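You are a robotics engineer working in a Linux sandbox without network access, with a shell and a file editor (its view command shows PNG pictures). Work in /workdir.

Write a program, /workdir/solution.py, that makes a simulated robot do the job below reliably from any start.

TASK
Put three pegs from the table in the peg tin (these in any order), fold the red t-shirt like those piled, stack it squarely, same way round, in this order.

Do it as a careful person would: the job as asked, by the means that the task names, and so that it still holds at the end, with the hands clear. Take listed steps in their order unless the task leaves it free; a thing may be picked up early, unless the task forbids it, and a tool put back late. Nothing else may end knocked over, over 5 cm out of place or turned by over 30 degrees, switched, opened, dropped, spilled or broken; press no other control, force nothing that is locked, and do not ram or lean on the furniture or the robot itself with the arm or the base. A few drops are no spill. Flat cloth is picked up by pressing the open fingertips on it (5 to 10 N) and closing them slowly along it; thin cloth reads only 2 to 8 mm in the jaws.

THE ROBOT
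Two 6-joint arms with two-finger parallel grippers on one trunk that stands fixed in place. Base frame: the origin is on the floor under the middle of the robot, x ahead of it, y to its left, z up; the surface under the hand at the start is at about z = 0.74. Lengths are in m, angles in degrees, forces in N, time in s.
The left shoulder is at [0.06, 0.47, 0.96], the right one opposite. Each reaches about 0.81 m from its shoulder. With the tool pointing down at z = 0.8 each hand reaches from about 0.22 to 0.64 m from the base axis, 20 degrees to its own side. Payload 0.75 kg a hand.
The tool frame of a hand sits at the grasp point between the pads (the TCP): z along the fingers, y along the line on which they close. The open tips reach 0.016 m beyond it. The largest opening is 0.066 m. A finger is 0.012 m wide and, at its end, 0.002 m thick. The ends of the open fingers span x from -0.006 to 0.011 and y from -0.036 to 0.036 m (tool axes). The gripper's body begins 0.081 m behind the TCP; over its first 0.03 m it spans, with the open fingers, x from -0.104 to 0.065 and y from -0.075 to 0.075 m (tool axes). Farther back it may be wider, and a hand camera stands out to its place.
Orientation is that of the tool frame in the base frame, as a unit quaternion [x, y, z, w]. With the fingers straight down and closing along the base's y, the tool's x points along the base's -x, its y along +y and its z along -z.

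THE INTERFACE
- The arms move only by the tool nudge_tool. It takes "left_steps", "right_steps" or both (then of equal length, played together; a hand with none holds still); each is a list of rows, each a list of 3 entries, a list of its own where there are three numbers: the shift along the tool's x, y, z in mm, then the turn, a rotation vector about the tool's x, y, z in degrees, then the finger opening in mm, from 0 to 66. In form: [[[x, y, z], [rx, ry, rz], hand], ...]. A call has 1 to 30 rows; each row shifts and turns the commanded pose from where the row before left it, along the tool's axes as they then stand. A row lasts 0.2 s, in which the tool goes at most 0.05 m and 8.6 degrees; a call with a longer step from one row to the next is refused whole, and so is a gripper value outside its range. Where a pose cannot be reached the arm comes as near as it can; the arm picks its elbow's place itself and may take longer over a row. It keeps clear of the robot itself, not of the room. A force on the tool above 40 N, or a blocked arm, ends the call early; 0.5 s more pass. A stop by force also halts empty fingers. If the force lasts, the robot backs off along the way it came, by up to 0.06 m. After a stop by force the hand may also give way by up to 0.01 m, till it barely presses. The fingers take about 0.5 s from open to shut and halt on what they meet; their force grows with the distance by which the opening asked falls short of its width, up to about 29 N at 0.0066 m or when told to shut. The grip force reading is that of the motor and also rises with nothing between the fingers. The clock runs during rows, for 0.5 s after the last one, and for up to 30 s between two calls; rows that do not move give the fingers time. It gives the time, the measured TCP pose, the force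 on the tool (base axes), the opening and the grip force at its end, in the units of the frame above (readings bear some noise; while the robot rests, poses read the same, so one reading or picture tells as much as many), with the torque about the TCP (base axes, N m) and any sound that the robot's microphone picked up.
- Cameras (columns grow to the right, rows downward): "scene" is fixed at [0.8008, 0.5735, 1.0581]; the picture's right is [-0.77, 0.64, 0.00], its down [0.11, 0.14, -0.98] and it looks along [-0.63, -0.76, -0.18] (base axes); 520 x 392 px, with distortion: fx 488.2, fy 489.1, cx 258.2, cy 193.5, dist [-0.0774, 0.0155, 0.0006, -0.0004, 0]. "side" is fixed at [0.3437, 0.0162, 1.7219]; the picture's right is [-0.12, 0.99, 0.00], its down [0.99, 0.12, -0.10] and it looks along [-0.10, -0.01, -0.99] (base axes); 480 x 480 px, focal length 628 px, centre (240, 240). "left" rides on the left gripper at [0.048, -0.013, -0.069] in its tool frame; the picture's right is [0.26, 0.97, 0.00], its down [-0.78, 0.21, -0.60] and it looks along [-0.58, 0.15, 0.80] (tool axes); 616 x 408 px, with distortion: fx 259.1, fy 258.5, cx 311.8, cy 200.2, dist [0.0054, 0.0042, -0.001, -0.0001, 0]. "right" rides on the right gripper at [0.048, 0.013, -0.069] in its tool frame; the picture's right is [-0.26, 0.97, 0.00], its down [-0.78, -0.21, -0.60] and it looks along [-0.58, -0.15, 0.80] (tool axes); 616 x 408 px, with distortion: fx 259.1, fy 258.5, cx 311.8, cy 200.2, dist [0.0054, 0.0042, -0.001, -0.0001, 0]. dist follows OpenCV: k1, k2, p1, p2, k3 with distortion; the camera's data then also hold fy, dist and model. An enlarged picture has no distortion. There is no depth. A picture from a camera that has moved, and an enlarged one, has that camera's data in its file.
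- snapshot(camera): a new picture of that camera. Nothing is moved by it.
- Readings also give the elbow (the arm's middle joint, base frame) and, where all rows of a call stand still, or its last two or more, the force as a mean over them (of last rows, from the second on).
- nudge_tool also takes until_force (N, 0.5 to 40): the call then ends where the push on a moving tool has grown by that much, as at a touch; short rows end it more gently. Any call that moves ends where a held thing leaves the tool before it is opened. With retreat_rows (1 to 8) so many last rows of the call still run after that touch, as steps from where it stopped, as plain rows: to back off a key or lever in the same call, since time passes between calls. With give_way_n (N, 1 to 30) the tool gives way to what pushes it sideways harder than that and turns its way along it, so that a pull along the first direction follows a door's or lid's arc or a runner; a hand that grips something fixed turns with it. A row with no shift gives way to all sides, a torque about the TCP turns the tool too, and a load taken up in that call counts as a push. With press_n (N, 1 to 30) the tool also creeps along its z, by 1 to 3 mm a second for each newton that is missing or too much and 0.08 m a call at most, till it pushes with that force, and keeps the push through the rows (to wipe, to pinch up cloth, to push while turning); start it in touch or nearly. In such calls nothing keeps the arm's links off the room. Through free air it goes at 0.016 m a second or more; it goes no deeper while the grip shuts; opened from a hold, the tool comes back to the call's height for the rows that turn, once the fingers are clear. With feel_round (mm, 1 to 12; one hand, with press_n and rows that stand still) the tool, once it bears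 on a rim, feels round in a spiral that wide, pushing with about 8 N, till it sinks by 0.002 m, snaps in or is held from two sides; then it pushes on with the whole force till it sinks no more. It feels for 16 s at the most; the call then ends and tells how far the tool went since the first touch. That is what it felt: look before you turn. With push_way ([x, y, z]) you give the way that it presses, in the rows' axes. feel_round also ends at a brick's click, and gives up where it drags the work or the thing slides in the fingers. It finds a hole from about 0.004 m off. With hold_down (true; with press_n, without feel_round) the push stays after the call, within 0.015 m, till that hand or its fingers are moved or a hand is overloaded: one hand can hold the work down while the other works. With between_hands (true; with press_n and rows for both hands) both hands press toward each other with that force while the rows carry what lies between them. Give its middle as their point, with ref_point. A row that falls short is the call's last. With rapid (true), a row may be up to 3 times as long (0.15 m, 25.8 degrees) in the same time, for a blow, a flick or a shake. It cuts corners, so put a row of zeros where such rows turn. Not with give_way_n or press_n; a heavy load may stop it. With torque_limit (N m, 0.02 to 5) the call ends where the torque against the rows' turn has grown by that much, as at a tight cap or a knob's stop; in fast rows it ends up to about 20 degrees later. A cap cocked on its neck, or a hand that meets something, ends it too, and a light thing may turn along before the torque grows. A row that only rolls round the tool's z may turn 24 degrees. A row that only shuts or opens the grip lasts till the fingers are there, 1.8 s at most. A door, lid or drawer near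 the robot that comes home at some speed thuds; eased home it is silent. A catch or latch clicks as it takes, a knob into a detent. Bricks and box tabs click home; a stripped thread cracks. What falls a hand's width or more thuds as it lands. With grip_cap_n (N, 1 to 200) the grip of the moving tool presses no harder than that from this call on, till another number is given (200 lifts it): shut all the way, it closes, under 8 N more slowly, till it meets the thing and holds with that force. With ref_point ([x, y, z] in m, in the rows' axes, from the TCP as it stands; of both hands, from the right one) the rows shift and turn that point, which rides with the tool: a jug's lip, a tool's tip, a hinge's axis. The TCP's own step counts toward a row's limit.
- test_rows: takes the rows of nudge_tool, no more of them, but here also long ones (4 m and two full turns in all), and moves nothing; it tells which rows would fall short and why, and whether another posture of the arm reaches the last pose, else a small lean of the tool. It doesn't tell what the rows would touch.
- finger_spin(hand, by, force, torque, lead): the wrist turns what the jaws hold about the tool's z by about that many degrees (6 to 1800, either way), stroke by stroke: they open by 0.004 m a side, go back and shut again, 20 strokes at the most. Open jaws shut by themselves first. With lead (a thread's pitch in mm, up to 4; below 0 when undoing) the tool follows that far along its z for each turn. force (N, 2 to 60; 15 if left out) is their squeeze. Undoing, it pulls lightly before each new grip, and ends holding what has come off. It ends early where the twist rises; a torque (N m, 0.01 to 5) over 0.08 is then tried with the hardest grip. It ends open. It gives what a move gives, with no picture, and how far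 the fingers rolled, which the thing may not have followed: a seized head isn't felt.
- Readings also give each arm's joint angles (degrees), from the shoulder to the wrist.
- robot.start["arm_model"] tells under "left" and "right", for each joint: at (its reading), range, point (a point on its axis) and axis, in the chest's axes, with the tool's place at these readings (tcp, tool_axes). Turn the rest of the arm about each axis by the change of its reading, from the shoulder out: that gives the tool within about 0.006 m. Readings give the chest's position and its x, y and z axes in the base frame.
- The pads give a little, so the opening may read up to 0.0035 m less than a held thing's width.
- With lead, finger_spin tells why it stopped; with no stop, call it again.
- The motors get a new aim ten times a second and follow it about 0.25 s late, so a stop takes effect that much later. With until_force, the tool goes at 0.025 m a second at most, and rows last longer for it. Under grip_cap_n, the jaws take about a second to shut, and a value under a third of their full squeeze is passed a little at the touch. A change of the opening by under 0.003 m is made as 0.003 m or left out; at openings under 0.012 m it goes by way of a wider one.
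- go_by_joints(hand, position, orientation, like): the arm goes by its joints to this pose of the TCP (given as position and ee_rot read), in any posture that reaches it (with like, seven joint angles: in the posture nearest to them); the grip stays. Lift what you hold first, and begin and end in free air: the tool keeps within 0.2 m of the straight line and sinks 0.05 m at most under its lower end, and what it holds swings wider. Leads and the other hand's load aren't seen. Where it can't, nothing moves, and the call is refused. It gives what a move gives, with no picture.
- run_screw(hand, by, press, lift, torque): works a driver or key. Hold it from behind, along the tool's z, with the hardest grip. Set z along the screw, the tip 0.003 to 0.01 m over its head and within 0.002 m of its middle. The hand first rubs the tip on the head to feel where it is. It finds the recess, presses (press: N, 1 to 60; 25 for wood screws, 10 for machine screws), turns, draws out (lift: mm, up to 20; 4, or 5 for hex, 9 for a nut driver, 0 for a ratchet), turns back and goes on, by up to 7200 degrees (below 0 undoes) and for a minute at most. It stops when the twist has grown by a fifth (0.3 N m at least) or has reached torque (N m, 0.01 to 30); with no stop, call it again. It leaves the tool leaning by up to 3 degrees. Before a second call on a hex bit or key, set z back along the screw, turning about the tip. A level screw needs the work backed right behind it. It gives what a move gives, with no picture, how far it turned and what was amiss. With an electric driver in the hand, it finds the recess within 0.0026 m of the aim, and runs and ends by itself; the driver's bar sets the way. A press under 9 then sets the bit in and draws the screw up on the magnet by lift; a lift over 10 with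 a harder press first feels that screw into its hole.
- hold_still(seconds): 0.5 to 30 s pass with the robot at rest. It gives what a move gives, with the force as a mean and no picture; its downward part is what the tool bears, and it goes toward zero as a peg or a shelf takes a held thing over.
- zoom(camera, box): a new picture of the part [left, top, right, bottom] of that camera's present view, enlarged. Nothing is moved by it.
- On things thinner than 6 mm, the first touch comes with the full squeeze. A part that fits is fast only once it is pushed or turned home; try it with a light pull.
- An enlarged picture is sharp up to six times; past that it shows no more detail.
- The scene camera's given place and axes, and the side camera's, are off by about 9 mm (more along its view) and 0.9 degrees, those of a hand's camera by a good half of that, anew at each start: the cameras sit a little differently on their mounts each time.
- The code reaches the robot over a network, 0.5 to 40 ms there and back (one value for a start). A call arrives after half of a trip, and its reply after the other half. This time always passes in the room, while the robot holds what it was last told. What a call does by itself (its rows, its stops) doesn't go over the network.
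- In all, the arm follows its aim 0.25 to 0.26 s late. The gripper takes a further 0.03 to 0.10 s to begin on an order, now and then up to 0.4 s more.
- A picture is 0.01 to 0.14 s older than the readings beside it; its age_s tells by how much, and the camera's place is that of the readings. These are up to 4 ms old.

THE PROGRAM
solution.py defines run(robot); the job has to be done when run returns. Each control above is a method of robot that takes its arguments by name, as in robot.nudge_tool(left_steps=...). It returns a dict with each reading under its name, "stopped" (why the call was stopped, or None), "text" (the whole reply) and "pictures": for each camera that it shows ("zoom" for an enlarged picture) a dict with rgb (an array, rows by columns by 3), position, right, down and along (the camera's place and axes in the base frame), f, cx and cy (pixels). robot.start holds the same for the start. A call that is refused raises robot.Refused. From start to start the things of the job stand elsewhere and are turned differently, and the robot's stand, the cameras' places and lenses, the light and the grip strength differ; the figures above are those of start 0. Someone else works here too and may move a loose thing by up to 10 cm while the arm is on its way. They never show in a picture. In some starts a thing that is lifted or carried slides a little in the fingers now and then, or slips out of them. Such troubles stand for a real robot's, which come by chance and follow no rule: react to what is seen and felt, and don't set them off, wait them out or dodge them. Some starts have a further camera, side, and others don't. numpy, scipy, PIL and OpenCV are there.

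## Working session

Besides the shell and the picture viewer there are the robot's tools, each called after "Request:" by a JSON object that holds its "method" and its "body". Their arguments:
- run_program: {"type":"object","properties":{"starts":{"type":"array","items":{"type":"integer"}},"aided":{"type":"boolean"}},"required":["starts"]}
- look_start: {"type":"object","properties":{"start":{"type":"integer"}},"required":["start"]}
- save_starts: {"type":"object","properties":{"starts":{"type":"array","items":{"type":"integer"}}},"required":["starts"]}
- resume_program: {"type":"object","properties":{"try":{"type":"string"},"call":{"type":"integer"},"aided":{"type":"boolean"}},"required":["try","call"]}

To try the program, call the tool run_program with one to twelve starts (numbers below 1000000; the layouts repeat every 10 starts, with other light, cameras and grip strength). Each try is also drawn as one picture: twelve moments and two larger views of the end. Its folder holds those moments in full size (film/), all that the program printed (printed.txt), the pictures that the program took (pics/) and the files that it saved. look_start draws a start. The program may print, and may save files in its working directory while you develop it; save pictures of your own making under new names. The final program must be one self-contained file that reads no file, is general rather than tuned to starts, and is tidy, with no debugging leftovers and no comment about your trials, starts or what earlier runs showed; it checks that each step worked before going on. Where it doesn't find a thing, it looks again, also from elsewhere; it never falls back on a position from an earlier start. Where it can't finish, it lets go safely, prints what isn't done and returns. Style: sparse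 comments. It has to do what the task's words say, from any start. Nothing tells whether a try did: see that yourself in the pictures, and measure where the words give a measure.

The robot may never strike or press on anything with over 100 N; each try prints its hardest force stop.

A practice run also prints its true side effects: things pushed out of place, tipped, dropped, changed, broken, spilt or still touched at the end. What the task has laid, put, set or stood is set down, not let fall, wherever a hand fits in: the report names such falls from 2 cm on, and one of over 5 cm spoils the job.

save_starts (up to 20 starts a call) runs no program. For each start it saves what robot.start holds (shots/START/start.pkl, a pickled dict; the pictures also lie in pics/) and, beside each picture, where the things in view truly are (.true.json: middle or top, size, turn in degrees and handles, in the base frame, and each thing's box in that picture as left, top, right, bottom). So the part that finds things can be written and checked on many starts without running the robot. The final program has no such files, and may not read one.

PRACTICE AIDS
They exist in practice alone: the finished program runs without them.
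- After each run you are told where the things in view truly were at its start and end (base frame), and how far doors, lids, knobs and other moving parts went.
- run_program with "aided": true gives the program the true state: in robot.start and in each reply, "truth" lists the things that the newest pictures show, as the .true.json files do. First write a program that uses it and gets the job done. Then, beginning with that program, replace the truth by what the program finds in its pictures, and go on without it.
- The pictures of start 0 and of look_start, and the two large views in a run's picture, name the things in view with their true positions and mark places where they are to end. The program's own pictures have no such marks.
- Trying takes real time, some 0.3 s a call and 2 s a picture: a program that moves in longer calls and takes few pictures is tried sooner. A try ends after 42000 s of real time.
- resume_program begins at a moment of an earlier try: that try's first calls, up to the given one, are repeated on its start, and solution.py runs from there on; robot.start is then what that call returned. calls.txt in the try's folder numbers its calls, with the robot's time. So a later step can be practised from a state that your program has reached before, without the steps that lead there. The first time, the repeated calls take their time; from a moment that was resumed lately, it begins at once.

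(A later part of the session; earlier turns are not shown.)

Request:
{"method": "run_program", "body": {"starts": [64,65,66,67,68,69,70,71,72,73,74,75]}}

```text
start 64: the program ran to its end; ended at 439 s after 336 calls; force stops 0; side effects: none; picture: runs/023_start64/film.png
truly, at the start (base frame, m): peg middle [0.351, -0.191, 0.748], turned -176.0 degrees; peg tin top [0.724, -0.215, 0.744], turned -2.0 degrees; peg middle [0.332, -0.124, 0.748], turned -69.0 degrees; peg middle [0.277, -0.195, 0.748], turned -89.0 degrees; red t-shirt middle [0.451, 0.157, 0.773], its own corners (two of the hem, then the upper outer ends) [[0.434, 0.064, 0.742], [0.344, 0.216, 0.745], [0.419, 0.218, 0.741], [0.462, 0.138, 0.741]], the middle of its top edge [0.44, 0.223, 0.742], 18% lying open; peg jaw middle [0.357, -0.201, 0.748], turned to -0.0 degrees (shut 0.0, open 17.0); peg jaw middle [0.34, -0.116, 0.748], turned to -0.0 degrees (shut 0.0, open 17.0); peg jaw middle [0.287, -0.189, 0.748], turned to -0.0 degrees (shut 0.0, open 17.0); folded yellow t-shirt middle [0.489, -0.375, 0.771], turned -103.0 degrees; folded blue t-shirt middle [0.486, -0.385, 0.75], turned -106.0 degrees
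truly, at the end (base frame, m): peg middle [0.713, -0.198, 0.752], turned -168.0 degrees; peg tin top [0.728, -0.218, 0.744], turned -3.0 degrees; peg middle [0.714, -0.226, 0.757], turned -167.0 degrees; peg middle [0.739, -0.248, 0.757], turned -180.0 degrees; red t-shirt middle [0.477, -0.373, 0.798], its own corners (two of the hem, then the upper outer ends) [[0.543, -0.356, 0.79], [0.543, -0.378, 0.799], [0.442, -0.436, 0.792], [0.497, -0.321, 0.8]], the middle of its top edge [0.586, -0.395, 0.783], 25% lying open; folded yellow t-shirt middle [0.489, -0.37, 0.771], turned -97.0 degrees; folded blue t-shirt middle [0.49, -0.377, 0.75], turned -97.0 degrees
truly, parts that move: peg jaw turns from 0 (shut) to 17 (open) degrees: -0 at the start, -0 to -0 on the way, -0 at the end; peg jaw turns from 0 (shut) to 17 (open) degrees: -0 at the start, -0 to -0 on the way, -0 at the end; peg jaw turns from 0 (shut) to 17 (open) degrees: -0 at the start, -0 to -0 on the way, -0 at the end; peg jaw turns from 0 (shut) to 17 (open) degrees: -0 at the start, -0 to -0 on the way, -0 at the end; peg jaw turns from 0 (shut) to 17 (open) degrees: -0 at the start, -0 to -0 on the way, -0 at the end; peg jaw turns from 0 (shut) to 17 (open) degrees: -0 at the start, -0 to -0 on the way, -0 at the end; peg jaw turns from 0 (shut) to 17 (open) degrees: -0 at the start, -0 to -0 on the way, -0 at the end; peg jaw turns from 0 (shut) to 17 (open) degrees: -0 at the start, -0 to -0 on the way, -0 at the end
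Done.

start 65: the program ran to its end; ended at 461 s after 349 calls; force stops 0; side effects: none; picture: runs/023_start65/film.png
truly, at the start (base frame, m): peg middle [0.357, -0.278, 0.748], turned 179.0 degrees; peg tin top [0.433, -0.059, 0.744], turned -5.0 degrees; peg middle [0.34, -0.179, 0.748], turned -92.0 degrees; peg middle [0.278, -0.142, 0.748], turned 158.0 degrees; red t-shirt middle [0.414, 0.184, 0.773], its own corners (two of the hem, then the upper outer ends) [[0.339, 0.125, 0.742], [0.373, 0.299, 0.745], [0.43, 0.251, 0.741], [0.41, 0.163, 0.741]], the middle of its top edge [0.45, 0.241, 0.742], 19% lying open; peg jaw middle [0.351, -0.174, 0.748], turned to -0.0 degrees (shut 0.0, open 17.0); peg jaw middle [0.362, -0.288, 0.748], turned to -0.0 degrees (shut 0.0, open 17.0); peg jaw middle [0.279, -0.154, 0.748], turned to -0.0 degrees (shut 0.0, open 17.0); peg tin middle [0.433, -0.059, 0.76], turned -5.0 degrees; folded yellow t-shirt middle [0.403, -0.425, 0.771], turned -77.0 degrees; folded blue t-shirt middle [0.405, -0.428, 0.75], turned -79.0 degrees
truly, at the end (base frame, m): peg middle [0.446, -0.074, 0.752], turned -167.0 degrees; peg tin top [0.436, -0.066, 0.744], turned -4.0 degrees; peg middle [0.423, -0.044, 0.752], turned -171.0 degrees; peg middle [0.426, -0.066, 0.747], turned -169.0 degrees; red t-shirt middle [0.394, -0.421, 0.796], its own corners (two of the hem, then the upper outer ends) [[0.444, -0.399, 0.79], [0.453, -0.418, 0.79], [0.418, -0.462, 0.797], [0.394, -0.383, 0.793]], the middle of its top edge [0.511, -0.407, 0.783], 28% lying open; peg jaw middle [0.432, -0.065, 0.757], turned to -0.0 degrees (shut 0.0, open 17.0); peg jaw middle [0.453, -0.083, 0.752], turned to -0.0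 degrees (shut 0.0, open 17.0); peg tin middle [0.436, -0.066, 0.76], turned -4.0 degrees; peg jaw middle [0.43, -0.053, 0.752], turned to -0.0 degrees (shut 0.0, open 17.0); folded yellow t-shirt middle [0.409, -0.414, 0.771], turned -80.0 degrees; folded blue t-shirt middle [0.412, -0.409, 0.75], turned -83.0 degrees
truly, parts that move: peg jaw turns from 0 (shut) to 17 (open) degrees: -0 at the start, -0 to -0 on the way, -0 at the end; peg jaw turns from 0 (shut) to 17 (open) degrees: -0 at the start, -0 to -0 on the way, -0 at the end; peg jaw turns from 0 (shut) to 17 (open) degrees: -0 at the start, -0 to -0 on the way, -0 at the end; peg jaw turns from 0 (shut) to 17 (open) degrees: -0 at the start, -0 to -0 on the way, -0 at the end; peg jaw turns from 0 (shut) to 17 (open) degrees: -0 at the start, -0 to -0 on the way, -0 at the end; peg jaw turns from 0 (shut) to 17 (open) degrees: -0 at the start, -0 to -0 on the way, -0 at the end; peg jaw turns from 0 (shut) to 17 (open) degrees: -0 at the start, -0 to -0 on the way, -0 at the end; peg jaw turns from 0 (shut) to 17 (open) degrees: -0 at the start, -0 to -0 on the way, -0 at the end
Done.

start 66: the program ran to its end; ended at 421 s after 330 calls; force stops 0; side effects: none; picture: runs/023_start66/film.png
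truly, at the start (base frame, m): peg middle [0.325, -0.361, 0.748], turned -162.0 degrees; peg tin top [0.614, -0.096, 0.744], turned 93.0 degrees; peg middle [0.327, -0.242, 0.748], turned 58.0 degrees; peg middle [0.391, -0.249, 0.748], turned -69.0 degrees; red t-shirt middle [0.356, 0.101, 0.773], its own corners (two of the hem, then the upper outer ends) [[0.311, 0.018, 0.742], [0.274, 0.191, 0.745], [0.345, 0.169, 0.741], [0.361, 0.08, 0.741]], the middle of its top edge [0.368, 0.168, 0.742], 18% lying open; peg jaw middle [0.315, -0.241, 0.748], turned to -0.0 degrees (shut 0.0, open 17.0); peg jaw middle [0.399, -0.241, 0.748], turned to -0.0 degrees (shut 0.0, open 17.0); peg tin middle [0.614, -0.096, 0.76], turned 93.0 degrees; peg jaw middle [0.333, -0.37, 0.748], turned to -0.0 degrees (shut 0.0, open 17.0); folded yellow t-shirt middle [0.462, -0.544, 0.771], turned -81.0 degrees
truly, at the end (base frame, m): peg middle [0.608, -0.111, 0.752], turned -133.0 degrees; peg tin top [0.611, -0.094, 0.744], turned 93.0 degrees; peg middle [0.617, -0.074, 0.752], turned 48.0 degrees; peg middle [0.628, -0.126, 0.757], turned -132.0 degrees; red t-shirt middle [0.455, -0.541, 0.796], its own corners (two of the hem, then the upper outer ends) [[0.521, -0.531, 0.799], [0.517, -0.545, 0.793], [0.499, -0.6, 0.795], [0.457, -0.527, 0.799]], the middle of its top edge [0.568, -0.511, 0.783], 27% lying open
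truly, parts that move: peg jaw turns from 0 (shut) to 17 (open) degrees: -0 at the start, -0 to -0 on the way, -0 at the end; peg jaw turns from 0 (shut) to 17 (open) degrees: -0 at the start, -0 to -0 on the way, -0 at the end; peg jaw turns from 0 (shut) to 17 (open) degrees: -0 at the start, -0 to -0 on the way, -0 at the end; peg jaw turns from 0 (shut) to 17 (open) degrees: -0 at the start, -0 to -0 on the way, -0 at the end; peg jaw turns from 0 (shut) to 17 (open) degrees: -0 at the start, -0 to -0 on the way, -0 at the end; peg jaw turns from 0 (shut) to 17 (open) degrees: -0 at the start, -0 to -0 on the way, -0 at the end; peg jaw turns from 0 (shut) to 17 (open) degrees: -0 at the start, -0 to -0 on the way, -0 at the end; peg jaw turns from 0 (shut) to 17 (open) degrees: -0 at the start, -0 to -0 on the way, -0 at the end
Done.

start 67: the program ran to its end; ended at 419 s after 320 calls; force stops 0; side effects: none; picture: runs/023_start67/film.png
truly, at the start (base frame, m): peg middle [0.293, -0.2, 0.748], turned 14.0 degrees; peg tin top [0.431, -0.156, 0.744], turned -21.0 degrees; peg middle [0.236, -0.09, 0.748], turned -97.0 degrees; peg middle [0.222, -0.21, 0.748], turned 102.0 degrees; red t-shirt middle [0.294, 0.139, 0.773], its own corners (two of the hem, then the upper outer ends) [[0.265, 0.049, 0.742], [0.198, 0.213, 0.745], [0.272, 0.204, 0.741], [0.303, 0.119, 0.741]], the middle of its top edge [0.294, 0.206, 0.742], 18% lying open; peg jaw middle [0.246, -0.086, 0.748], turned to -0.0 degrees (shut 0.0, open 17.0); peg jaw middle [0.286, -0.191, 0.748], turned to -0.0 degrees (shut 0.0, open 17.0); peg tin middle [0.431, -0.156, 0.76], turned -21.0 degrees; peg jaw middle [0.213, -0.217, 0.748], turned to -0.0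 degrees (shut 0.0, open 17.0); folded yellow t-shirt middle [0.37, -0.382, 0.771], turned -79.0 degrees; folded blue t-shirt middle [0.372, -0.384, 0.75], turned -82.0 degrees
truly, at the end (base frame, m): peg middle [0.453, -0.145, 0.752], turned -33.0 degrees; peg tin top [0.438, -0.158, 0.744], turned -19.0 degrees; peg middle [0.425, -0.166, 0.752], turned 149.0 degrees; peg middle [0.431, -0.149, 0.747], turned -39.0 degrees; red t-shirt middle [0.366, -0.383, 0.797], its own corners (two of the hem, then the upper outer ends) [[0.429, -0.371, 0.791], [0.408, -0.383, 0.796], [0.379, -0.46, 0.794], [0.378, -0.346, 0.792]], the middle of its top edge [0.485, -0.364, 0.783], 27% lying open; peg jaw middle [0.427, -0.145, 0.757], turned to -0.0 degrees (shut 0.0, open 17.0); peg jaw middle [0.424, -0.177, 0.752], turned to -0.0 degrees (shut 0.0, open 17.0); peg tin middle [0.438, -0.158, 0.76], turned -19.0 degrees; peg jaw middle [0.454, -0.133, 0.752], turned to -0.0 degrees (shut 0.0, open 17.0); folded yellow t-shirt middle [0.385, -0.376, 0.771], turned -82.0 degrees; folded blue t-shirt middle [0.395, -0.371, 0.75], turned -83.0 degrees
truly, parts that move: peg jaw turns from 0 (shut) to 17 (open) degrees: -0 at the start, -0 to -0 on the way, -0 at the end; peg jaw turns from 0 (shut) to 17 (open) degrees: -0 at the start, -0 to -0 on the way, -0 at the end; peg jaw turns from 0 (shut) to 17 (open) degrees: -0 at the start, -0 to -0 on the way, -0 at the end; peg jaw turns from 0 (shut) to 17 (open) degrees: -0 at the start, -0 to -0 on the way, -0 at the end; peg jaw turns from 0 (shut) to 17 (open) degrees: -0 at the start, -0 to -0 on the way, -0 at the end; peg jaw turns from 0 (shut) to 17 (open) degrees: -0 at the start, -0 to -0 on the way, -0 at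 the end; peg jaw turns from 0 (shut) to 17 (open) degrees: -0 at the start, -0 to -0 on the way, -0 at the end; peg jaw turns from 0 (shut) to 17 (open) degrees: -0 at the start, -0 to -0 on the way, -0 at the end
Done.

start 68: the program ran to its end; ended at 397 s after 304 calls; force stops 0; side effects: none; picture: runs/023_start68/film.png
truly, at the start (base frame, m): peg middle [0.274, -0.14, 0.748], turned -104.0 degrees; peg tin top [0.469, -0.159, 0.744], turned -123.0 degrees; peg middle [0.351, -0.148, 0.748], turned -81.0 degrees; peg middle [0.321, -0.228, 0.748], turned 4.0 degrees; red t-shirt middle [0.431, 0.138, 0.773], its own corners (two of the hem, then the upper outer ends) [[0.382, 0.057, 0.742], [0.354, 0.231, 0.745], [0.424, 0.206, 0.741], [0.435, 0.117, 0.741]], the middle of its top edge [0.446, 0.204, 0.742], 18% lying open; peg jaw middle [0.315, -0.218, 0.748], turned to -0.0 degrees (shut 0.0, open 17.0); peg jaw middle [0.36, -0.141, 0.748], turned to -0.0 degrees (shut 0.0, open 17.0); peg jaw middle [0.285, -0.138, 0.748], turned to -0.0 degrees (shut 0.0, open 17.0); peg tin middle [0.469, -0.159, 0.76], turned -123.0 degrees; folded yellow t-shirt middle [0.466, -0.4, 0.771], turned -72.0 degrees; folded blue t-shirt middle [0.468, -0.405, 0.75], turned -74.0 degrees
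truly, at the end (base frame, m): peg middle [0.49, -0.154, 0.752], turned -109.0 degrees; peg tin top [0.479, -0.156, 0.744], turned -123.0 degrees; peg middle [0.472, -0.148, 0.752], turned 71.0 degrees; peg middle [0.484, -0.166, 0.768], turned -110.0 degrees; red t-shirt middle [0.459, -0.39, 0.797], its own corners (two of the hem, then the upper outer ends) [[0.512, -0.337, 0.787], [0.508, -0.376, 0.789], [0.505, -0.4, 0.791], [0.461, -0.374, 0.79]], the middle of its top edge [0.573, -0.366, 0.783], 28% lying open; peg jaw middle [0.461, -0.149, 0.752], turned to -0.0 degrees (shut 0.0, open 17.0); peg jaw middle [0.495, -0.165, 0.768], turned to -0.0 degrees (shut 0.0, open 17.0); peg tin middle [0.479, -0.156, 0.76], turned -123.0 degrees; peg jaw middle [0.501, -0.152, 0.752], turned to -0.0 degrees (shut 0.0, open 17.0); folded yellow t-shirt middle [0.466, -0.389, 0.771], turned -75.0 degrees; folded blue t-shirt middle [0.469, -0.383, 0.75], turned -75.0 degrees
truly, parts that move: peg jaw turns from 0 (shut) to 17 (open) degrees: -0 at the start, -0 to -0 on the way, -0 at the end; peg jaw turns from 0 (shut) to 17 (open) degrees: -0 at the start, -0 to -0 on the way, -0 at the end; peg jaw turns from 0 (shut) to 17 (open) degrees: -0 at the start, -0 to -0 on the way, -0 at the end; peg jaw turns from 0 (shut) to 17 (open) degrees: -0 at the start, -0 to -0 on the way, -0 at the end; peg jaw turns from 0 (shut) to 17 (open) degrees: -0 at the start, -0 to -0 on the way, -0 at the end; peg jaw turns from 0 (shut) to 17 (open) degrees: -0 at the start, -0 to -0 on the way, -0 at the end; peg jaw turns from 0 (shut) to 17 (open) degrees: -0 at the start, -0 to -0 on the way, -0 at the end; peg jaw turns from 0 (shut) to 17 (open) degrees: -0 at the start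, -0 to -0 on the way, -0 at the end
Done.

start 69: the program ran to its end; ended at 449 s after 348 calls; force stops 0; side effects: none; picture: runs/023_start69/film.png
truly, at the start (base frame, m): peg middle [0.327, -0.089, 0.748], turned -74.0 degrees; peg tin top [0.663, -0.11, 0.744], turned -9.0 degrees; peg middle [0.291, -0.192, 0.748], turned 178.0 degrees; peg middle [0.262, -0.116, 0.748], turned -90.0 degrees; red t-shirt middle [0.348, 0.241, 0.773], its own corners (two of the hem, then the upper outer ends) [[0.323, 0.15, 0.742], [0.247, 0.31, 0.745], [0.322, 0.305, 0.741], [0.357, 0.222, 0.741]], the middle of its top edge [0.344, 0.308, 0.742], 18% lying open; peg jaw middle [0.296, -0.202, 0.748], turned to -0.0 degrees (shut 0.0, open 17.0); folded yellow t-shirt middle [0.383, -0.341, 0.771], turned -74.0 degrees; folded blue t-shirt middle [0.385, -0.344, 0.75], turned -76.0 degrees; peg jaw middle [0.272, -0.111, 0.748], turned to -0.0 degrees (shut 0.0, open 17.0); peg jaw middle [0.335, -0.081, 0.748], turned to -0.0 degrees (shut 0.0, open 17.0); peg tin middle [0.663, -0.11, 0.76], turned -9.0 degrees
truly, at the end (base frame, m): peg middle [0.648, -0.108, 0.752], turned -144.0 degrees; peg tin top [0.667, -0.118, 0.744], turned -9.0 degrees; peg middle [0.674, -0.117, 0.752], turned -145.0 degrees; peg middle [0.649, -0.112, 0.768], turned -150.0 degrees; red t-shirt middle [0.376, -0.329, 0.797], its own corners (two of the hem, then the upper outer ends) [[0.406, -0.308, 0.79], [0.414, -0.32, 0.789], [0.399, -0.354, 0.799], [0.394, -0.344, 0.808]], the middle of its top edge [0.494, -0.287, 0.783], 28% lying open; folded yellow t-shirt middle [0.393, -0.329, 0.771], turned -74.0 degrees; folded blue t-shirt middle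 [0.403, -0.323, 0.75], turned -74.0 degrees
truly, parts that move: peg jaw turns from 0 (shut) to 17 (open) degrees: -0 at the start, -0 to -0 on the way, -0 at the end; peg jaw turns from 0 (shut) to 17 (open) degrees: -0 at the start, -0 to -0 on the way, -0 at the end; peg jaw turns from 0 (shut) to 17 (open) degrees: -0 at the start, -0 to -0 on the way, -0 at the end; peg jaw turns from 0 (shut) to 17 (open) degrees: -0 at the start, -0 to -0 on the way, -0 at the end; peg jaw turns from 0 (shut) to 17 (open) degrees: -0 at the start, -0 to -0 on the way, -0 at the end; peg jaw turns from 0 (shut) to 17 (open) degrees: -0 at the start, -0 to -0 on the way, -0 at the end; peg jaw turns from 0 (shut) to 17 (open) degrees: -0 at the start, -0 to -0 on the way, -0 at the end; peg jaw turns from 0 (shut) to 17 (open) degrees: -0 at the start, -0 to -0 on the way, -0 at the end
Done.

start 70: the program ran to its end; ended at 466 s after 349 calls; force stops 1, the hardest at 40 N; side effects: none; picture: runs/023_start70/film.png
truly, at the start (base frame, m): peg middle [0.299, -0.151, 0.748], turned 75.0 degrees; peg tin top [0.486, -0.113, 0.744], turned 148.0 degrees; peg middle [0.39, -0.256, 0.748], turned -13.0 degrees; peg middle [0.369, -0.158, 0.748], turned -94.0 degrees; red t-shirt middle [0.431, 0.148, 0.773], its own corners (two of the hem, then the upper outer ends) [[0.406, 0.057, 0.742], [0.33, 0.216, 0.745], [0.404, 0.212, 0.741], [0.44, 0.129, 0.741]], the middle of its top edge [0.426, 0.216, 0.742], 18% lying open; peg jaw middle [0.288, -0.153, 0.748], turned to -0.0 degrees (shut 0.0, open 17.0); peg jaw middle [0.379, -0.153, 0.748], turned to -0.0 degrees (shut 0.0, open 17.0); peg jaw middle [0.387, -0.245, 0.748], turned to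 -0.0 degrees (shut 0.0, open 17.0); peg tin middle [0.486, -0.113, 0.76], turned 148.0 degrees; folded yellow t-shirt middle [0.381, -0.444, 0.771], turned -89.0 degrees; folded blue t-shirt middle [0.38, -0.453, 0.75], turned -92.0 degrees
truly, at the end (base frame, m): peg middle [0.512, -0.106, 0.752], turned 133.0 degrees; peg tin top [0.494, -0.124, 0.744], turned 147.0 degrees; peg middle [0.477, -0.134, 0.752], turned -50.0 degrees; peg middle [0.494, -0.108, 0.768], turned -50.0 degrees; red t-shirt middle [0.39, -0.427, 0.794], its own corners (two of the hem, then the upper outer ends) [[0.462, -0.414, 0.787], [0.452, -0.492, 0.795], [0.411, -0.467, 0.792], [0.416, -0.399, 0.794]], the middle of its top edge [0.513, -0.448, 0.776], 31% lying open; peg jaw middle [0.482, -0.124, 0.752], turned to -0.0 degrees (shut 0.0, open 17.0); peg jaw middle [0.498, -0.098, 0.768], turned to -0.0 degrees (shut 0.0, open 17.0); peg tin middle [0.494, -0.124, 0.76], turned 147.0 degrees; folded yellow t-shirt middle [0.393, -0.431, 0.771], turned -100.0 degrees; peg jaw middle [0.508, -0.117, 0.752], turned to -0.0 degrees (shut 0.0, open 17.0); folded blue t-shirt middle [0.396, -0.41, 0.75], turned -97.0 degrees
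truly, parts that move: peg jaw turns from 0 (shut) to 17 (open) degrees: -0 at the start, -0 to -0 on the way, -0 at the end; peg jaw turns from 0 (shut) to 17 (open) degrees: -0 at the start, -0 to -0 on the way, -0 at the end; peg jaw turns from 0 (shut) to 17 (open) degrees: -0 at the start, -0 to -0 on the way, -0 at the end; peg jaw turns from 0 (shut) to 17 (open) degrees: -0 at the start, -0 to -0 on the way, -0 at the end; peg jaw turns from 0 (shut) to 17 (open) degrees: -0 at the start, -0 to -0 on the way, -0 at the end; peg jaw turns from 0 (shut) to 17 (open) degrees: -0 at the start, -0 to -0 on the way, -0 at the end; peg jaw turns from 0 (shut) to 17 (open) degrees: -0 at the start, -0 to -0 on the way, -0 at the end; peg jaw turns from 0 (shut) to 17 (open) degrees: -0 at the start, -0 to -0 on the way, -0 at the end
Done.

start 71: the program ran to its end; ended at 448 s after 344 calls; force stops 0; side effects: none; picture: runs/023_start71/film.png
truly, at the start (base frame, m): peg middle [0.227, -0.165, 0.748], turned -128.0 degrees; peg tin top [0.693, -0.176, 0.744], turned -46.0 degrees; peg middle [0.265, -0.265, 0.748], turned 54.0 degrees; peg middle [0.33, -0.16, 0.748], turned 71.0 degrees; red t-shirt middle [0.376, 0.122, 0.773], its own corners (two of the hem, then the upper outer ends) [[0.3, 0.065, 0.742], [0.337, 0.237, 0.745], [0.393, 0.188, 0.741], [0.371, 0.101, 0.741]], the middle of its top edge [0.413, 0.178, 0.742], 18% lying open; folded yellow t-shirt middle [0.427, -0.459, 0.771], turned -95.0 degrees; folded blue t-shirt middle [0.425, -0.472, 0.75], turned -97.0 degrees; peg jaw middle [0.254, -0.263, 0.748], turned to -0.0 degrees (shut 0.0, open 17.0); peg jaw middle [0.319, -0.162, 0.748], turned to -0.0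 degrees (shut 0.0, open 17.0); peg jaw middle [0.238, -0.168, 0.748], turned to -0.0 degrees (shut 0.0, open 17.0); peg tin middle [0.693, -0.176, 0.76], turned -46.0 degrees
truly, at the end (base frame, m): peg middle [0.687, -0.163, 0.752], turned 11.0 degrees; peg tin top [0.697, -0.185, 0.744], turned -46.0 degrees; peg middle [0.725, -0.202, 0.752], turned 14.0 degrees; peg middle [0.699, -0.176, 0.752], turned -163.0 degrees; red t-shirt middle [0.413, -0.44, 0.797], its own corners (two of the hem, then the upper outer ends) [[0.462, -0.422, 0.789], [0.451, -0.456, 0.791], [0.42, -0.549, 0.776], [0.41, -0.427, 0.786]], the middle of its top edge [0.532, -0.418, 0.783], 28% lying open; folded yellow t-shirt middle [0.434, -0.448, 0.771], turned -85.0 degrees; folded blue t-shirt middle [0.44, -0.435, 0.75], turned -87.0 degrees
truly, parts that move: peg jaw turns from 0 (shut) to 17 (open) degrees: -0 at the start, -0 to -0 on the way, -0 at the end; peg jaw turns from 0 (shut) to 17 (open) degrees: -0 at the start, -0 to -0 on the way, -0 at the end; peg jaw turns from 0 (shut) to 17 (open) degrees: -0 at the start, -0 to -0 on the way, -0 at the end; peg jaw turns from 0 (shut) to 17 (open) degrees: -0 at the start, -0 to -0 on the way, -0 at the end; peg jaw turns from 0 (shut) to 17 (open) degrees: -0 at the start, -0 to -0 on the way, -0 at the end; peg jaw turns from 0 (shut) to 17 (open) degrees: -0 at the start, -0 to -0 on the way, -0 at the end; peg jaw turns from 0 (shut) to 17 (open) degrees: -0 at the start, -0 to -0 on the way, -0 at the end; peg jaw turns from 0 (shut) to 17 (open) degrees: -0 at the start, -0 to -0 on the way, -0 at the end
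Stopped: the shirt doesn't lie squarely on the pile.
Not done: shirt stacked.

start 72: the program ran to its end; ended at 549 s after 411 calls; force stops 0; side effects: none; picture: runs/023_start72/film.png
truly, at the start (base frame, m): peg middle [0.258, -0.195, 0.748], turned -74.0 degrees; peg tin top [0.666, -0.174, 0.744], turned -2.0 degrees; peg middle [0.321, -0.187, 0.748], turned -62.0 degrees; peg middle [0.326, -0.266, 0.748], turned -165.0 degrees; red t-shirt middle [0.389, 0.129, 0.773], its own corners (two of the hem, then the upper outer ends) [[0.326, 0.058, 0.742], [0.329, 0.235, 0.745], [0.393, 0.198, 0.741], [0.389, 0.108, 0.741]], the middle of its top edge [0.415, 0.191, 0.742], 18% lying open; peg jaw middle [0.334, -0.275, 0.748], turned to -0.0 degrees (shut 0.0, open 17.0); peg jaw middle [0.327, -0.177, 0.748], turned to -0.0 degrees (shut 0.0, open 17.0); peg jaw middle [0.267, -0.187, 0.748], turned to -0.0 degrees (shut 0.0, open 17.0); folded yellow t-shirt middle [0.374, -0.487, 0.771], turned -63.0 degrees; folded blue t-shirt middle [0.377, -0.499, 0.75], turned -66.0 degrees; peg tin middle [0.666, -0.174, 0.76], turned -2.0 degrees
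truly, at the end (base frame, m): peg middle [0.657, -0.189, 0.752], turned -162.0 degrees; peg tin top [0.666, -0.175, 0.744], turned -2.0 degrees; peg middle [0.648, -0.152, 0.752], turned -168.0 degrees; peg middle [0.665, -0.173, 0.747], turned -162.0 degrees; red t-shirt middle [0.365, -0.481, 0.796], its own corners (two of the hem, then the upper outer ends) [[0.412, -0.421, 0.79], [0.403, -0.473, 0.8], [0.401, -0.522, 0.8], [0.379, -0.491, 0.807]], the middle of its top edge [0.474, -0.435, 0.783], 29% lying open; folded yellow t-shirt middle [0.375, -0.475, 0.771], turned -64.0 degrees; folded blue t-shirt middle [0.383, -0.473, 0.75], turned -67.0 degrees
truly, parts that move: peg jaw turns from 0 (shut) to 17 (open) degrees: -0 at the start, -0 to -0 on the way, -0 at the end; peg jaw turns from 0 (shut) to 17 (open) degrees: -0 at the start, -0 to -0 on the way, -0 at the end; peg jaw turns from 0 (shut) to 17 (open) degrees: -0 at the start, -0 to -0 on the way, -0 at the end; peg jaw turns from 0 (shut) to 17 (open) degrees: -0 at the start, -0 to -0 on the way, -0 at the end; peg jaw turns from 0 (shut) to 17 (open) degrees: -0 at the start, -0 to -0 on the way, -0 at the end; peg jaw turns from 0 (shut) to 17 (open) degrees: -0 at the start, -0 to -0 on the way, -0 at the end; peg jaw turns from 0 (shut) to 17 (open) degrees: -0 at the start, -0 to -0 on the way, -0 at the end; peg jaw turns from 0 (shut) to 17 (open) degrees: -0 at the start, -0 to -0 on the way, -0 at the end
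Done.

start 73: the program ran to its end; ended at 384 s after 301 calls; force stops 0; side effects: none; picture: runs/023_start73/film.png
truly, at the start (base frame, m): peg middle [0.31, -0.234, 0.748], turned 17.0 degrees; peg tin top [0.441, -0.056, 0.744], turned -111.0 degrees; peg middle [0.259, -0.169, 0.748], turned -142.0 degrees; peg middle [0.325, -0.15, 0.748], turned -87.0 degrees; red t-shirt middle [0.429, 0.186, 0.773], its own corners (two of the hem, then the upper outer ends) [[0.35, 0.134, 0.742], [0.398, 0.304, 0.745], [0.451, 0.251, 0.741], [0.423, 0.165, 0.741]], the middle of its top edge [0.47, 0.239, 0.742], 18% lying open; folded yellow t-shirt middle [0.42, -0.393, 0.771], turned -95.0 degrees; folded blue t-shirt middle [0.418, -0.406, 0.75], turned -98.0 degrees; peg jaw middle [0.302, -0.225, 0.748], turned to -0.0 degrees (shut 0.0, open 17.0); peg tin middle [0.441, -0.056, 0.76], turned -111.0 degrees; peg jaw middle [0.335, -0.144, 0.748], turned to -0.0 degrees (shut 0.0, open 17.0); peg jaw middle [0.269, -0.174, 0.748], turned to -0.0 degrees (shut 0.0, open 17.0)
truly, at the end (base frame, m): peg middle [0.455, -0.055, 0.752], turned -98.0 degrees; peg tin top [0.444, -0.058, 0.744], turned -110.0 degrees; peg middle [0.425, -0.059, 0.752], turned -94.0 degrees; peg middle [0.46, -0.065, 0.768], turned 80.0 degrees; red t-shirt middle [0.416, -0.388, 0.797], its own corners (two of the hem, then the upper outer ends) [[0.477, -0.351, 0.79], [0.454, -0.404, 0.789], [0.444, -0.417, 0.792], [0.414, -0.373, 0.792]], the middle of its top edge [0.535, -0.404, 0.783], 27% lying open; peg jaw middle [0.449, -0.068, 0.768], turned to -0.0 degrees (shut 0.0, open 17.0); peg jaw middle [0.436, -0.054, 0.752], turned to -0.0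 degrees (shut 0.0, open 17.0); peg tin middle [0.444, -0.058, 0.76], turned -110.0 degrees; folded yellow t-shirt middle [0.431, -0.387, 0.771], turned -95.0 degrees; peg jaw middle [0.465, -0.051, 0.752], turned to -0.0 degrees (shut 0.0, open 17.0); folded blue t-shirt middle [0.434, -0.381, 0.75], turned -93.0 degrees
truly, parts that move: peg jaw turns from 0 (shut) to 17 (open) degrees: -0 at the start, -0 to -0 on the way, -0 at the end; peg jaw turns from 0 (shut) to 17 (open) degrees: -0 at the start, -0 to -0 on the way, -0 at the end; peg jaw turns from 0 (shut) to 17 (open) degrees: -0 at the start, -0 to -0 on the way, -0 at the end; peg jaw turns from 0 (shut) to 17 (open) degrees: -0 at the start, -0 to -0 on the way, -0 at the end; peg jaw turns from 0 (shut) to 17 (open) degrees: -0 at the start, -0 to -0 on the way, -0 at the end; peg jaw turns from 0 (shut) to 17 (open) degrees: -0 at the start, -0 to -0 on the way, -0 at the end; peg jaw turns from 0 (shut) to 17 (open) degrees: -0 at the start, -0 to -0 on the way, -0 at the end; peg jaw turns from 0 (shut) to 17 (open) degrees: -0 at the start, -0 to -0 on the way, -0 at the end
Done.

start 74: the program ran to its end; ended at 447 s after 345 calls; force stops 0; side effects: none; picture: runs/023_start74/film.png
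truly, at the start (base frame, m): peg middle [0.351, -0.191, 0.748], turned -176.0 degrees; peg tin top [0.724, -0.215, 0.744], turned -2.0 degrees; peg middle [0.332, -0.124, 0.748], turned -69.0 degrees; peg middle [0.277, -0.195, 0.748], turned -89.0 degrees; red t-shirt middle [0.451, 0.157, 0.773], its own corners (two of the hem, then the upper outer ends) [[0.434, 0.064, 0.742], [0.344, 0.216, 0.745], [0.419, 0.218, 0.741], [0.462, 0.138, 0.741]], the middle of its top edge [0.44, 0.223, 0.742], 18% lying open; peg jaw middle [0.357, -0.201, 0.748], turned to -0.0 degrees (shut 0.0, open 17.0); peg jaw middle [0.287, -0.189, 0.748], turned to -0.0 degrees (shut 0.0, open 17.0); peg jaw middle [0.34, -0.116, 0.748], turned to -0.0 degrees (shut 0.0, open 17.0); folded yellow t-shirt middle [0.489, -0.375, 0.771], turned -103.0 degrees; folded blue t-shirt middle [0.486, -0.385, 0.75], turned -106.0 degrees
truly, at the end (base frame, m): peg middle [0.718, -0.231, 0.752], turned -180.0 degrees; peg tin top [0.73, -0.22, 0.744], turned -2.0 degrees; peg middle [0.714, -0.199, 0.752], turned -167.0 degrees; peg middle [0.739, -0.269, 0.752], turned 176.0 degrees; red t-shirt middle [0.484, -0.352, 0.796], its own corners (two of the hem, then the upper outer ends) [[0.573, -0.314, 0.79], [0.548, -0.372, 0.79], [0.512, -0.349, 0.786], [0.468, -0.322, 0.787]], the middle of its top edge [0.597, -0.353, 0.783], 27% lying open; folded yellow t-shirt middle [0.492, -0.361, 0.771], turned -88.0 degrees; folded blue t-shirt middle [0.496, -0.36, 0.75], turned -89.0 degrees
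truly, parts that move: peg jaw turns from 0 (shut) to 17 (open) degrees: -0 at the start, -0 to -0 on the way, -0 at the end; peg jaw turns from 0 (shut) to 17 (open) degrees: -0 at the start, -0 to -0 on the way, -0 at the end; peg jaw turns from 0 (shut) to 17 (open) degrees: -0 at the start, -0 to -0 on the way, -0 at the end; peg jaw turns from 0 (shut) to 17 (open) degrees: -0 at the start, -0 to -0 on the way, -0 at the end; peg jaw turns from 0 (shut) to 17 (open) degrees: -0 at the start, -0 to -0 on the way, -0 at the end; peg jaw turns from 0 (shut) to 17 (open) degrees: -0 at the start, -0 to -0 on the way, -0 at the end; peg jaw turns from 0 (shut) to 17 (open) degrees: -0 at the start, -0 to -0 on the way, -0 at the end; peg jaw turns from 0 (shut) to 17 (open) degrees: -0 at the start, -0 to -0 on the way, -0 at the end
Done.

start 75: the program ran to its end; ended at 451 s after 347 calls; force stops 1, the hardest at 41 N; side effects: none; picture: runs/023_start75/film.png
truly, at the start (base frame, m): peg middle [0.357, -0.278, 0.748], turned 179.0 degrees; peg tin top [0.433, -0.059, 0.744], turned -5.0 degrees; peg middle [0.34, -0.179, 0.748], turned -92.0 degrees; peg middle [0.278, -0.142, 0.748], turned 158.0 degrees; red t-shirt middle [0.414, 0.184, 0.773], its own corners (two of the hem, then the upper outer ends) [[0.339, 0.125, 0.742], [0.373, 0.299, 0.745], [0.43, 0.251, 0.741], [0.41, 0.163, 0.741]], the middle of its top edge [0.45, 0.241, 0.742], 19% lying open; peg jaw middle [0.351, -0.174, 0.748], turned to -0.0 degrees (shut 0.0, open 17.0); peg jaw middle [0.279, -0.154, 0.748], turned to -0.0 degrees (shut 0.0, open 17.0); peg tin middle [0.433, -0.059, 0.76], turned -5.0 degrees; peg jaw middle [0.362, -0.288, 0.748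], turned to -0.0 degrees (shut 0.0, open 17.0); folded yellow t-shirt middle [0.403, -0.425, 0.771], turned -77.0 degrees; folded blue t-shirt middle [0.405, -0.428, 0.75], turned -79.0 degrees
truly, at the end (base frame, m): peg middle [0.446, -0.082, 0.752], turned -166.0 degrees; peg tin top [0.439, -0.069, 0.744], turned -6.0 degrees; peg middle [0.432, -0.046, 0.752], turned -170.0 degrees; peg middle [0.429, -0.07, 0.747], turned -171.0 degrees; red t-shirt middle [0.391, -0.417, 0.797], its own corners (two of the hem, then the upper outer ends) [[0.436, -0.391, 0.789], [0.451, -0.412, 0.792], [0.443, -0.47, 0.796], [0.405, -0.38, 0.796]], the middle of its top edge [0.506, -0.4, 0.789], 28% lying open; peg jaw middle [0.434, -0.069, 0.757], turned to -0.0 degrees (shut 0.0, open 17.0); peg jaw middle [0.453, -0.09, 0.752], turned to -0.0 degrees (shut 0.0, open 17.0); peg tin middle [0.439, -0.069, 0.76], turned -6.0 degrees; peg jaw middle [0.439, -0.055, 0.752], turned to -0.0 degrees (shut 0.0, open 17.0); folded yellow t-shirt middle [0.403, -0.415, 0.771], turned -83.0 degrees; folded blue t-shirt middle [0.406, -0.402, 0.75], turned -82.0 degrees
truly, parts that move: peg jaw turns from 0 (shut) to 17 (open) degrees: -0 at the start, -0 to -0 on the way, -0 at the end; peg jaw turns from 0 (shut) to 17 (open) degrees: -0 at the start, -0 to -0 on the way, -0 at the end; peg jaw turns from 0 (shut) to 17 (open) degrees: -0 at the start, -0 to -0 on the way, -0 at the end; peg jaw turns from 0 (shut) to 17 (open) degrees: -0 at the start, -0 to -0 on the way, -0 at the end; peg jaw turns from 0 (shut) to 17 (open) degrees: -0 at the start, -0 to -0 on the way, -0 at the end; peg jaw turns from 0 (shut) to 17 (open) degrees: -0 at the start, -0 to -0 on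 the way, -0 at the end; peg jaw turns from 0 (shut) to 17 (open) degrees: -0 at the start, -0 to -0 on the way, -0 at the end; peg jaw turns from 0 (shut) to 17 (open) degrees: -0 at the start, -0 to -0 on the way, -0 at the end
Done.
```

```bash
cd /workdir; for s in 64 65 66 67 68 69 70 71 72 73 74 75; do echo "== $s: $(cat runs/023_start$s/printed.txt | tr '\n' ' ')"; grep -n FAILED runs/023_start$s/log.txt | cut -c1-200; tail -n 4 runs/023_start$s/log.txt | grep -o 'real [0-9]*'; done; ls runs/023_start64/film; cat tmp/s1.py
```

```text
== 64: Done. 
real 5365
== 65: Done. 
206:#139 hang<lay<spread_by_shoulders<spread rows 22 t 182.1 real 1861 FAILED stopped in row 4 (right hand): the held thing left the tool; the commanded pose is now the measured one 
real 5972
== 66: Done. 
real 5511
== 67: Done. 
real 5558
== 68: Done. 
127:#94 swap_hands<open_heap<spread<work rows 16 t 117.1 real 656 FAILED stopped in row 5 (right hand): the held thing left the tool; the commanded pose is now the measured one 
real 5402
== 69: Done. 
real 5863
== 70: Done. 
451:#272 push<slide_pile<fetch_pile<stack rows 3 t 360.3 real 5378 FAILED stopped in row 3 (right hand): the force on the tool passed its limit at 40 N (the readings are from after the stop); the comm
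real 6387
== 71: Stopped: the shirt doesn't lie squarely on the pile. Not done: shirt stacked. 
real 5775
== 72: Done. 
real 5942
== 73: Done. 
real 5259
== 74: Done. 
real 5740
== 75: Done. 
408:#257 push<slide_pile<fetch_pile<stack rows 3 t 331.4 real 4421 FAILED stopped in row 3 (right hand): the force on the tool passed its limit at 41 N (the readings are from after the stop); the comm
real 5790
00_0s.png
01_37s.png
02_57s.png
03_80s.png
04_102s.png
05_133s.png
06_161s.png
07_203s.png
08_252s.png
09_315s.png
10_373s.png
11_439s.png
exec(open('/workdir/dev/load.py').read())
import re
run=sys.argv[1]; ims=[]
for s in sys.argv[2].split(','):
    L=load(f'{run}_start{s}')
    V=views_of(L,[e for e in L if e['who'].startswith('stacked_sq') and 'right' in e['pictures'] and e['call']=='snapshot'])
    if not V: continue
    txt=open(f'/workdir/runs/{run}_start{s}/log.txt').read()
    m=re.findall(r'SEE \S+work (\w+) place .* pile (\[.*\])',txt)[-1]; c=np.array(eval(m[1]))
    cl=Cloth(V,np.ones((ROWS,COLUMNS),bool),.794,.6); pts=to_thing(c,cl.points)
    over=np.r_[pts.max(0),-pts.min(0)]-np.tile([.229,.189],2)/2
    print(s,m[0],'over far,left,near,right',np.round(over*1e3))
    o=np.uint8(plan_rgb(V,.795)); drawbox(o,c,(.229,.189)); o=cut(o,c[0]+.18,c[0]-.18,c[1]+.18,c[1]-.18)
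    ims.append(label(cv2.resize(o,(300,300),interpolation=cv2.INTER_CUBIC),f'{s} {m[0]}'))
ims+=[np.zeros((300,300,3),np.uint8)]*(-len(ims)%5)
save('a.png',grid(ims,5))
```

View /workdir/runs/023_start71/film.png

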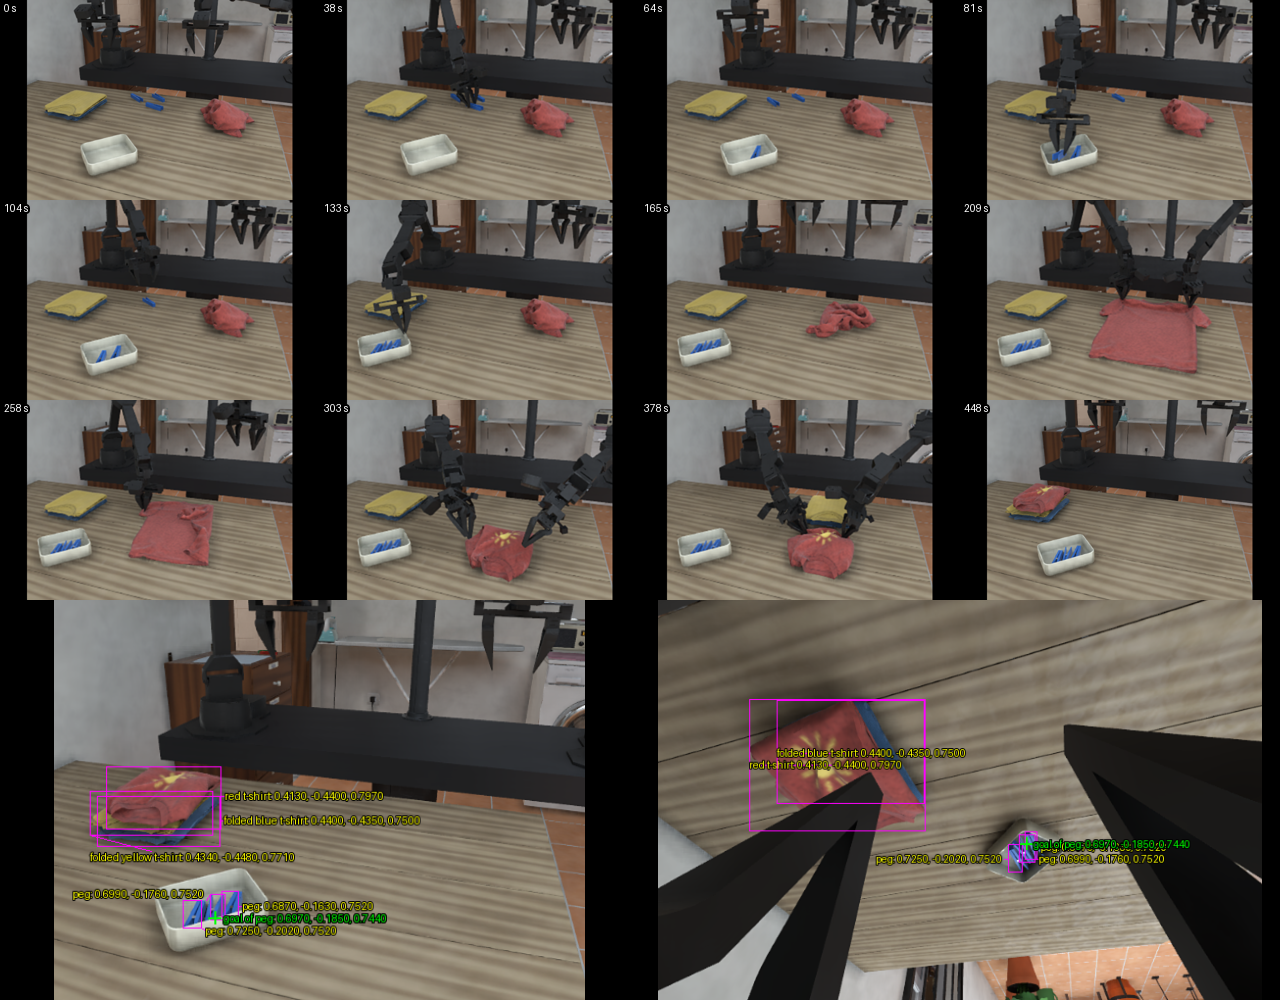

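```bash
cd /workdir && sed -i 's/(300,300)/(380,380)/; s/300,300,3/380,380,3/; s/%5)/%4)/; s/grid(ims,5)/grid(ims,4)/' tmp/s1.py && timeout 550 python tmp/s1.py 023 64,65,66,67,68,69,70,71,72,73,74,75
```

```text
64 True over far,left,near,right [-1. -0. -6.  4.]
65 True over far,left,near,right [-1.  3.  0.  2.]
66 True over far,left,near,right [-5.  4.  2. -2.]
67 True over far,left,near,right [-3. -2. -0. -3.]
68 True over far,left,near,right [ 9.  6. -5. -0.]
69 True over far,left,near,right [  9.   9.   2. -10.]
70 True over far,left,near,right [10. 13. -8.  4.]
71 False over far,left,near,right [ 8. 26. -4.  4.]
72 True over far,left,near,right [ 4. 17. -2.  7.]
73 True over far,left,near,right [-1. -1. -0. -3.]
74 True over far,left,near,right [ 1. 19. -4. -4.]
75 True over far,left,near,right [-1.  4. -3. -1.]
```

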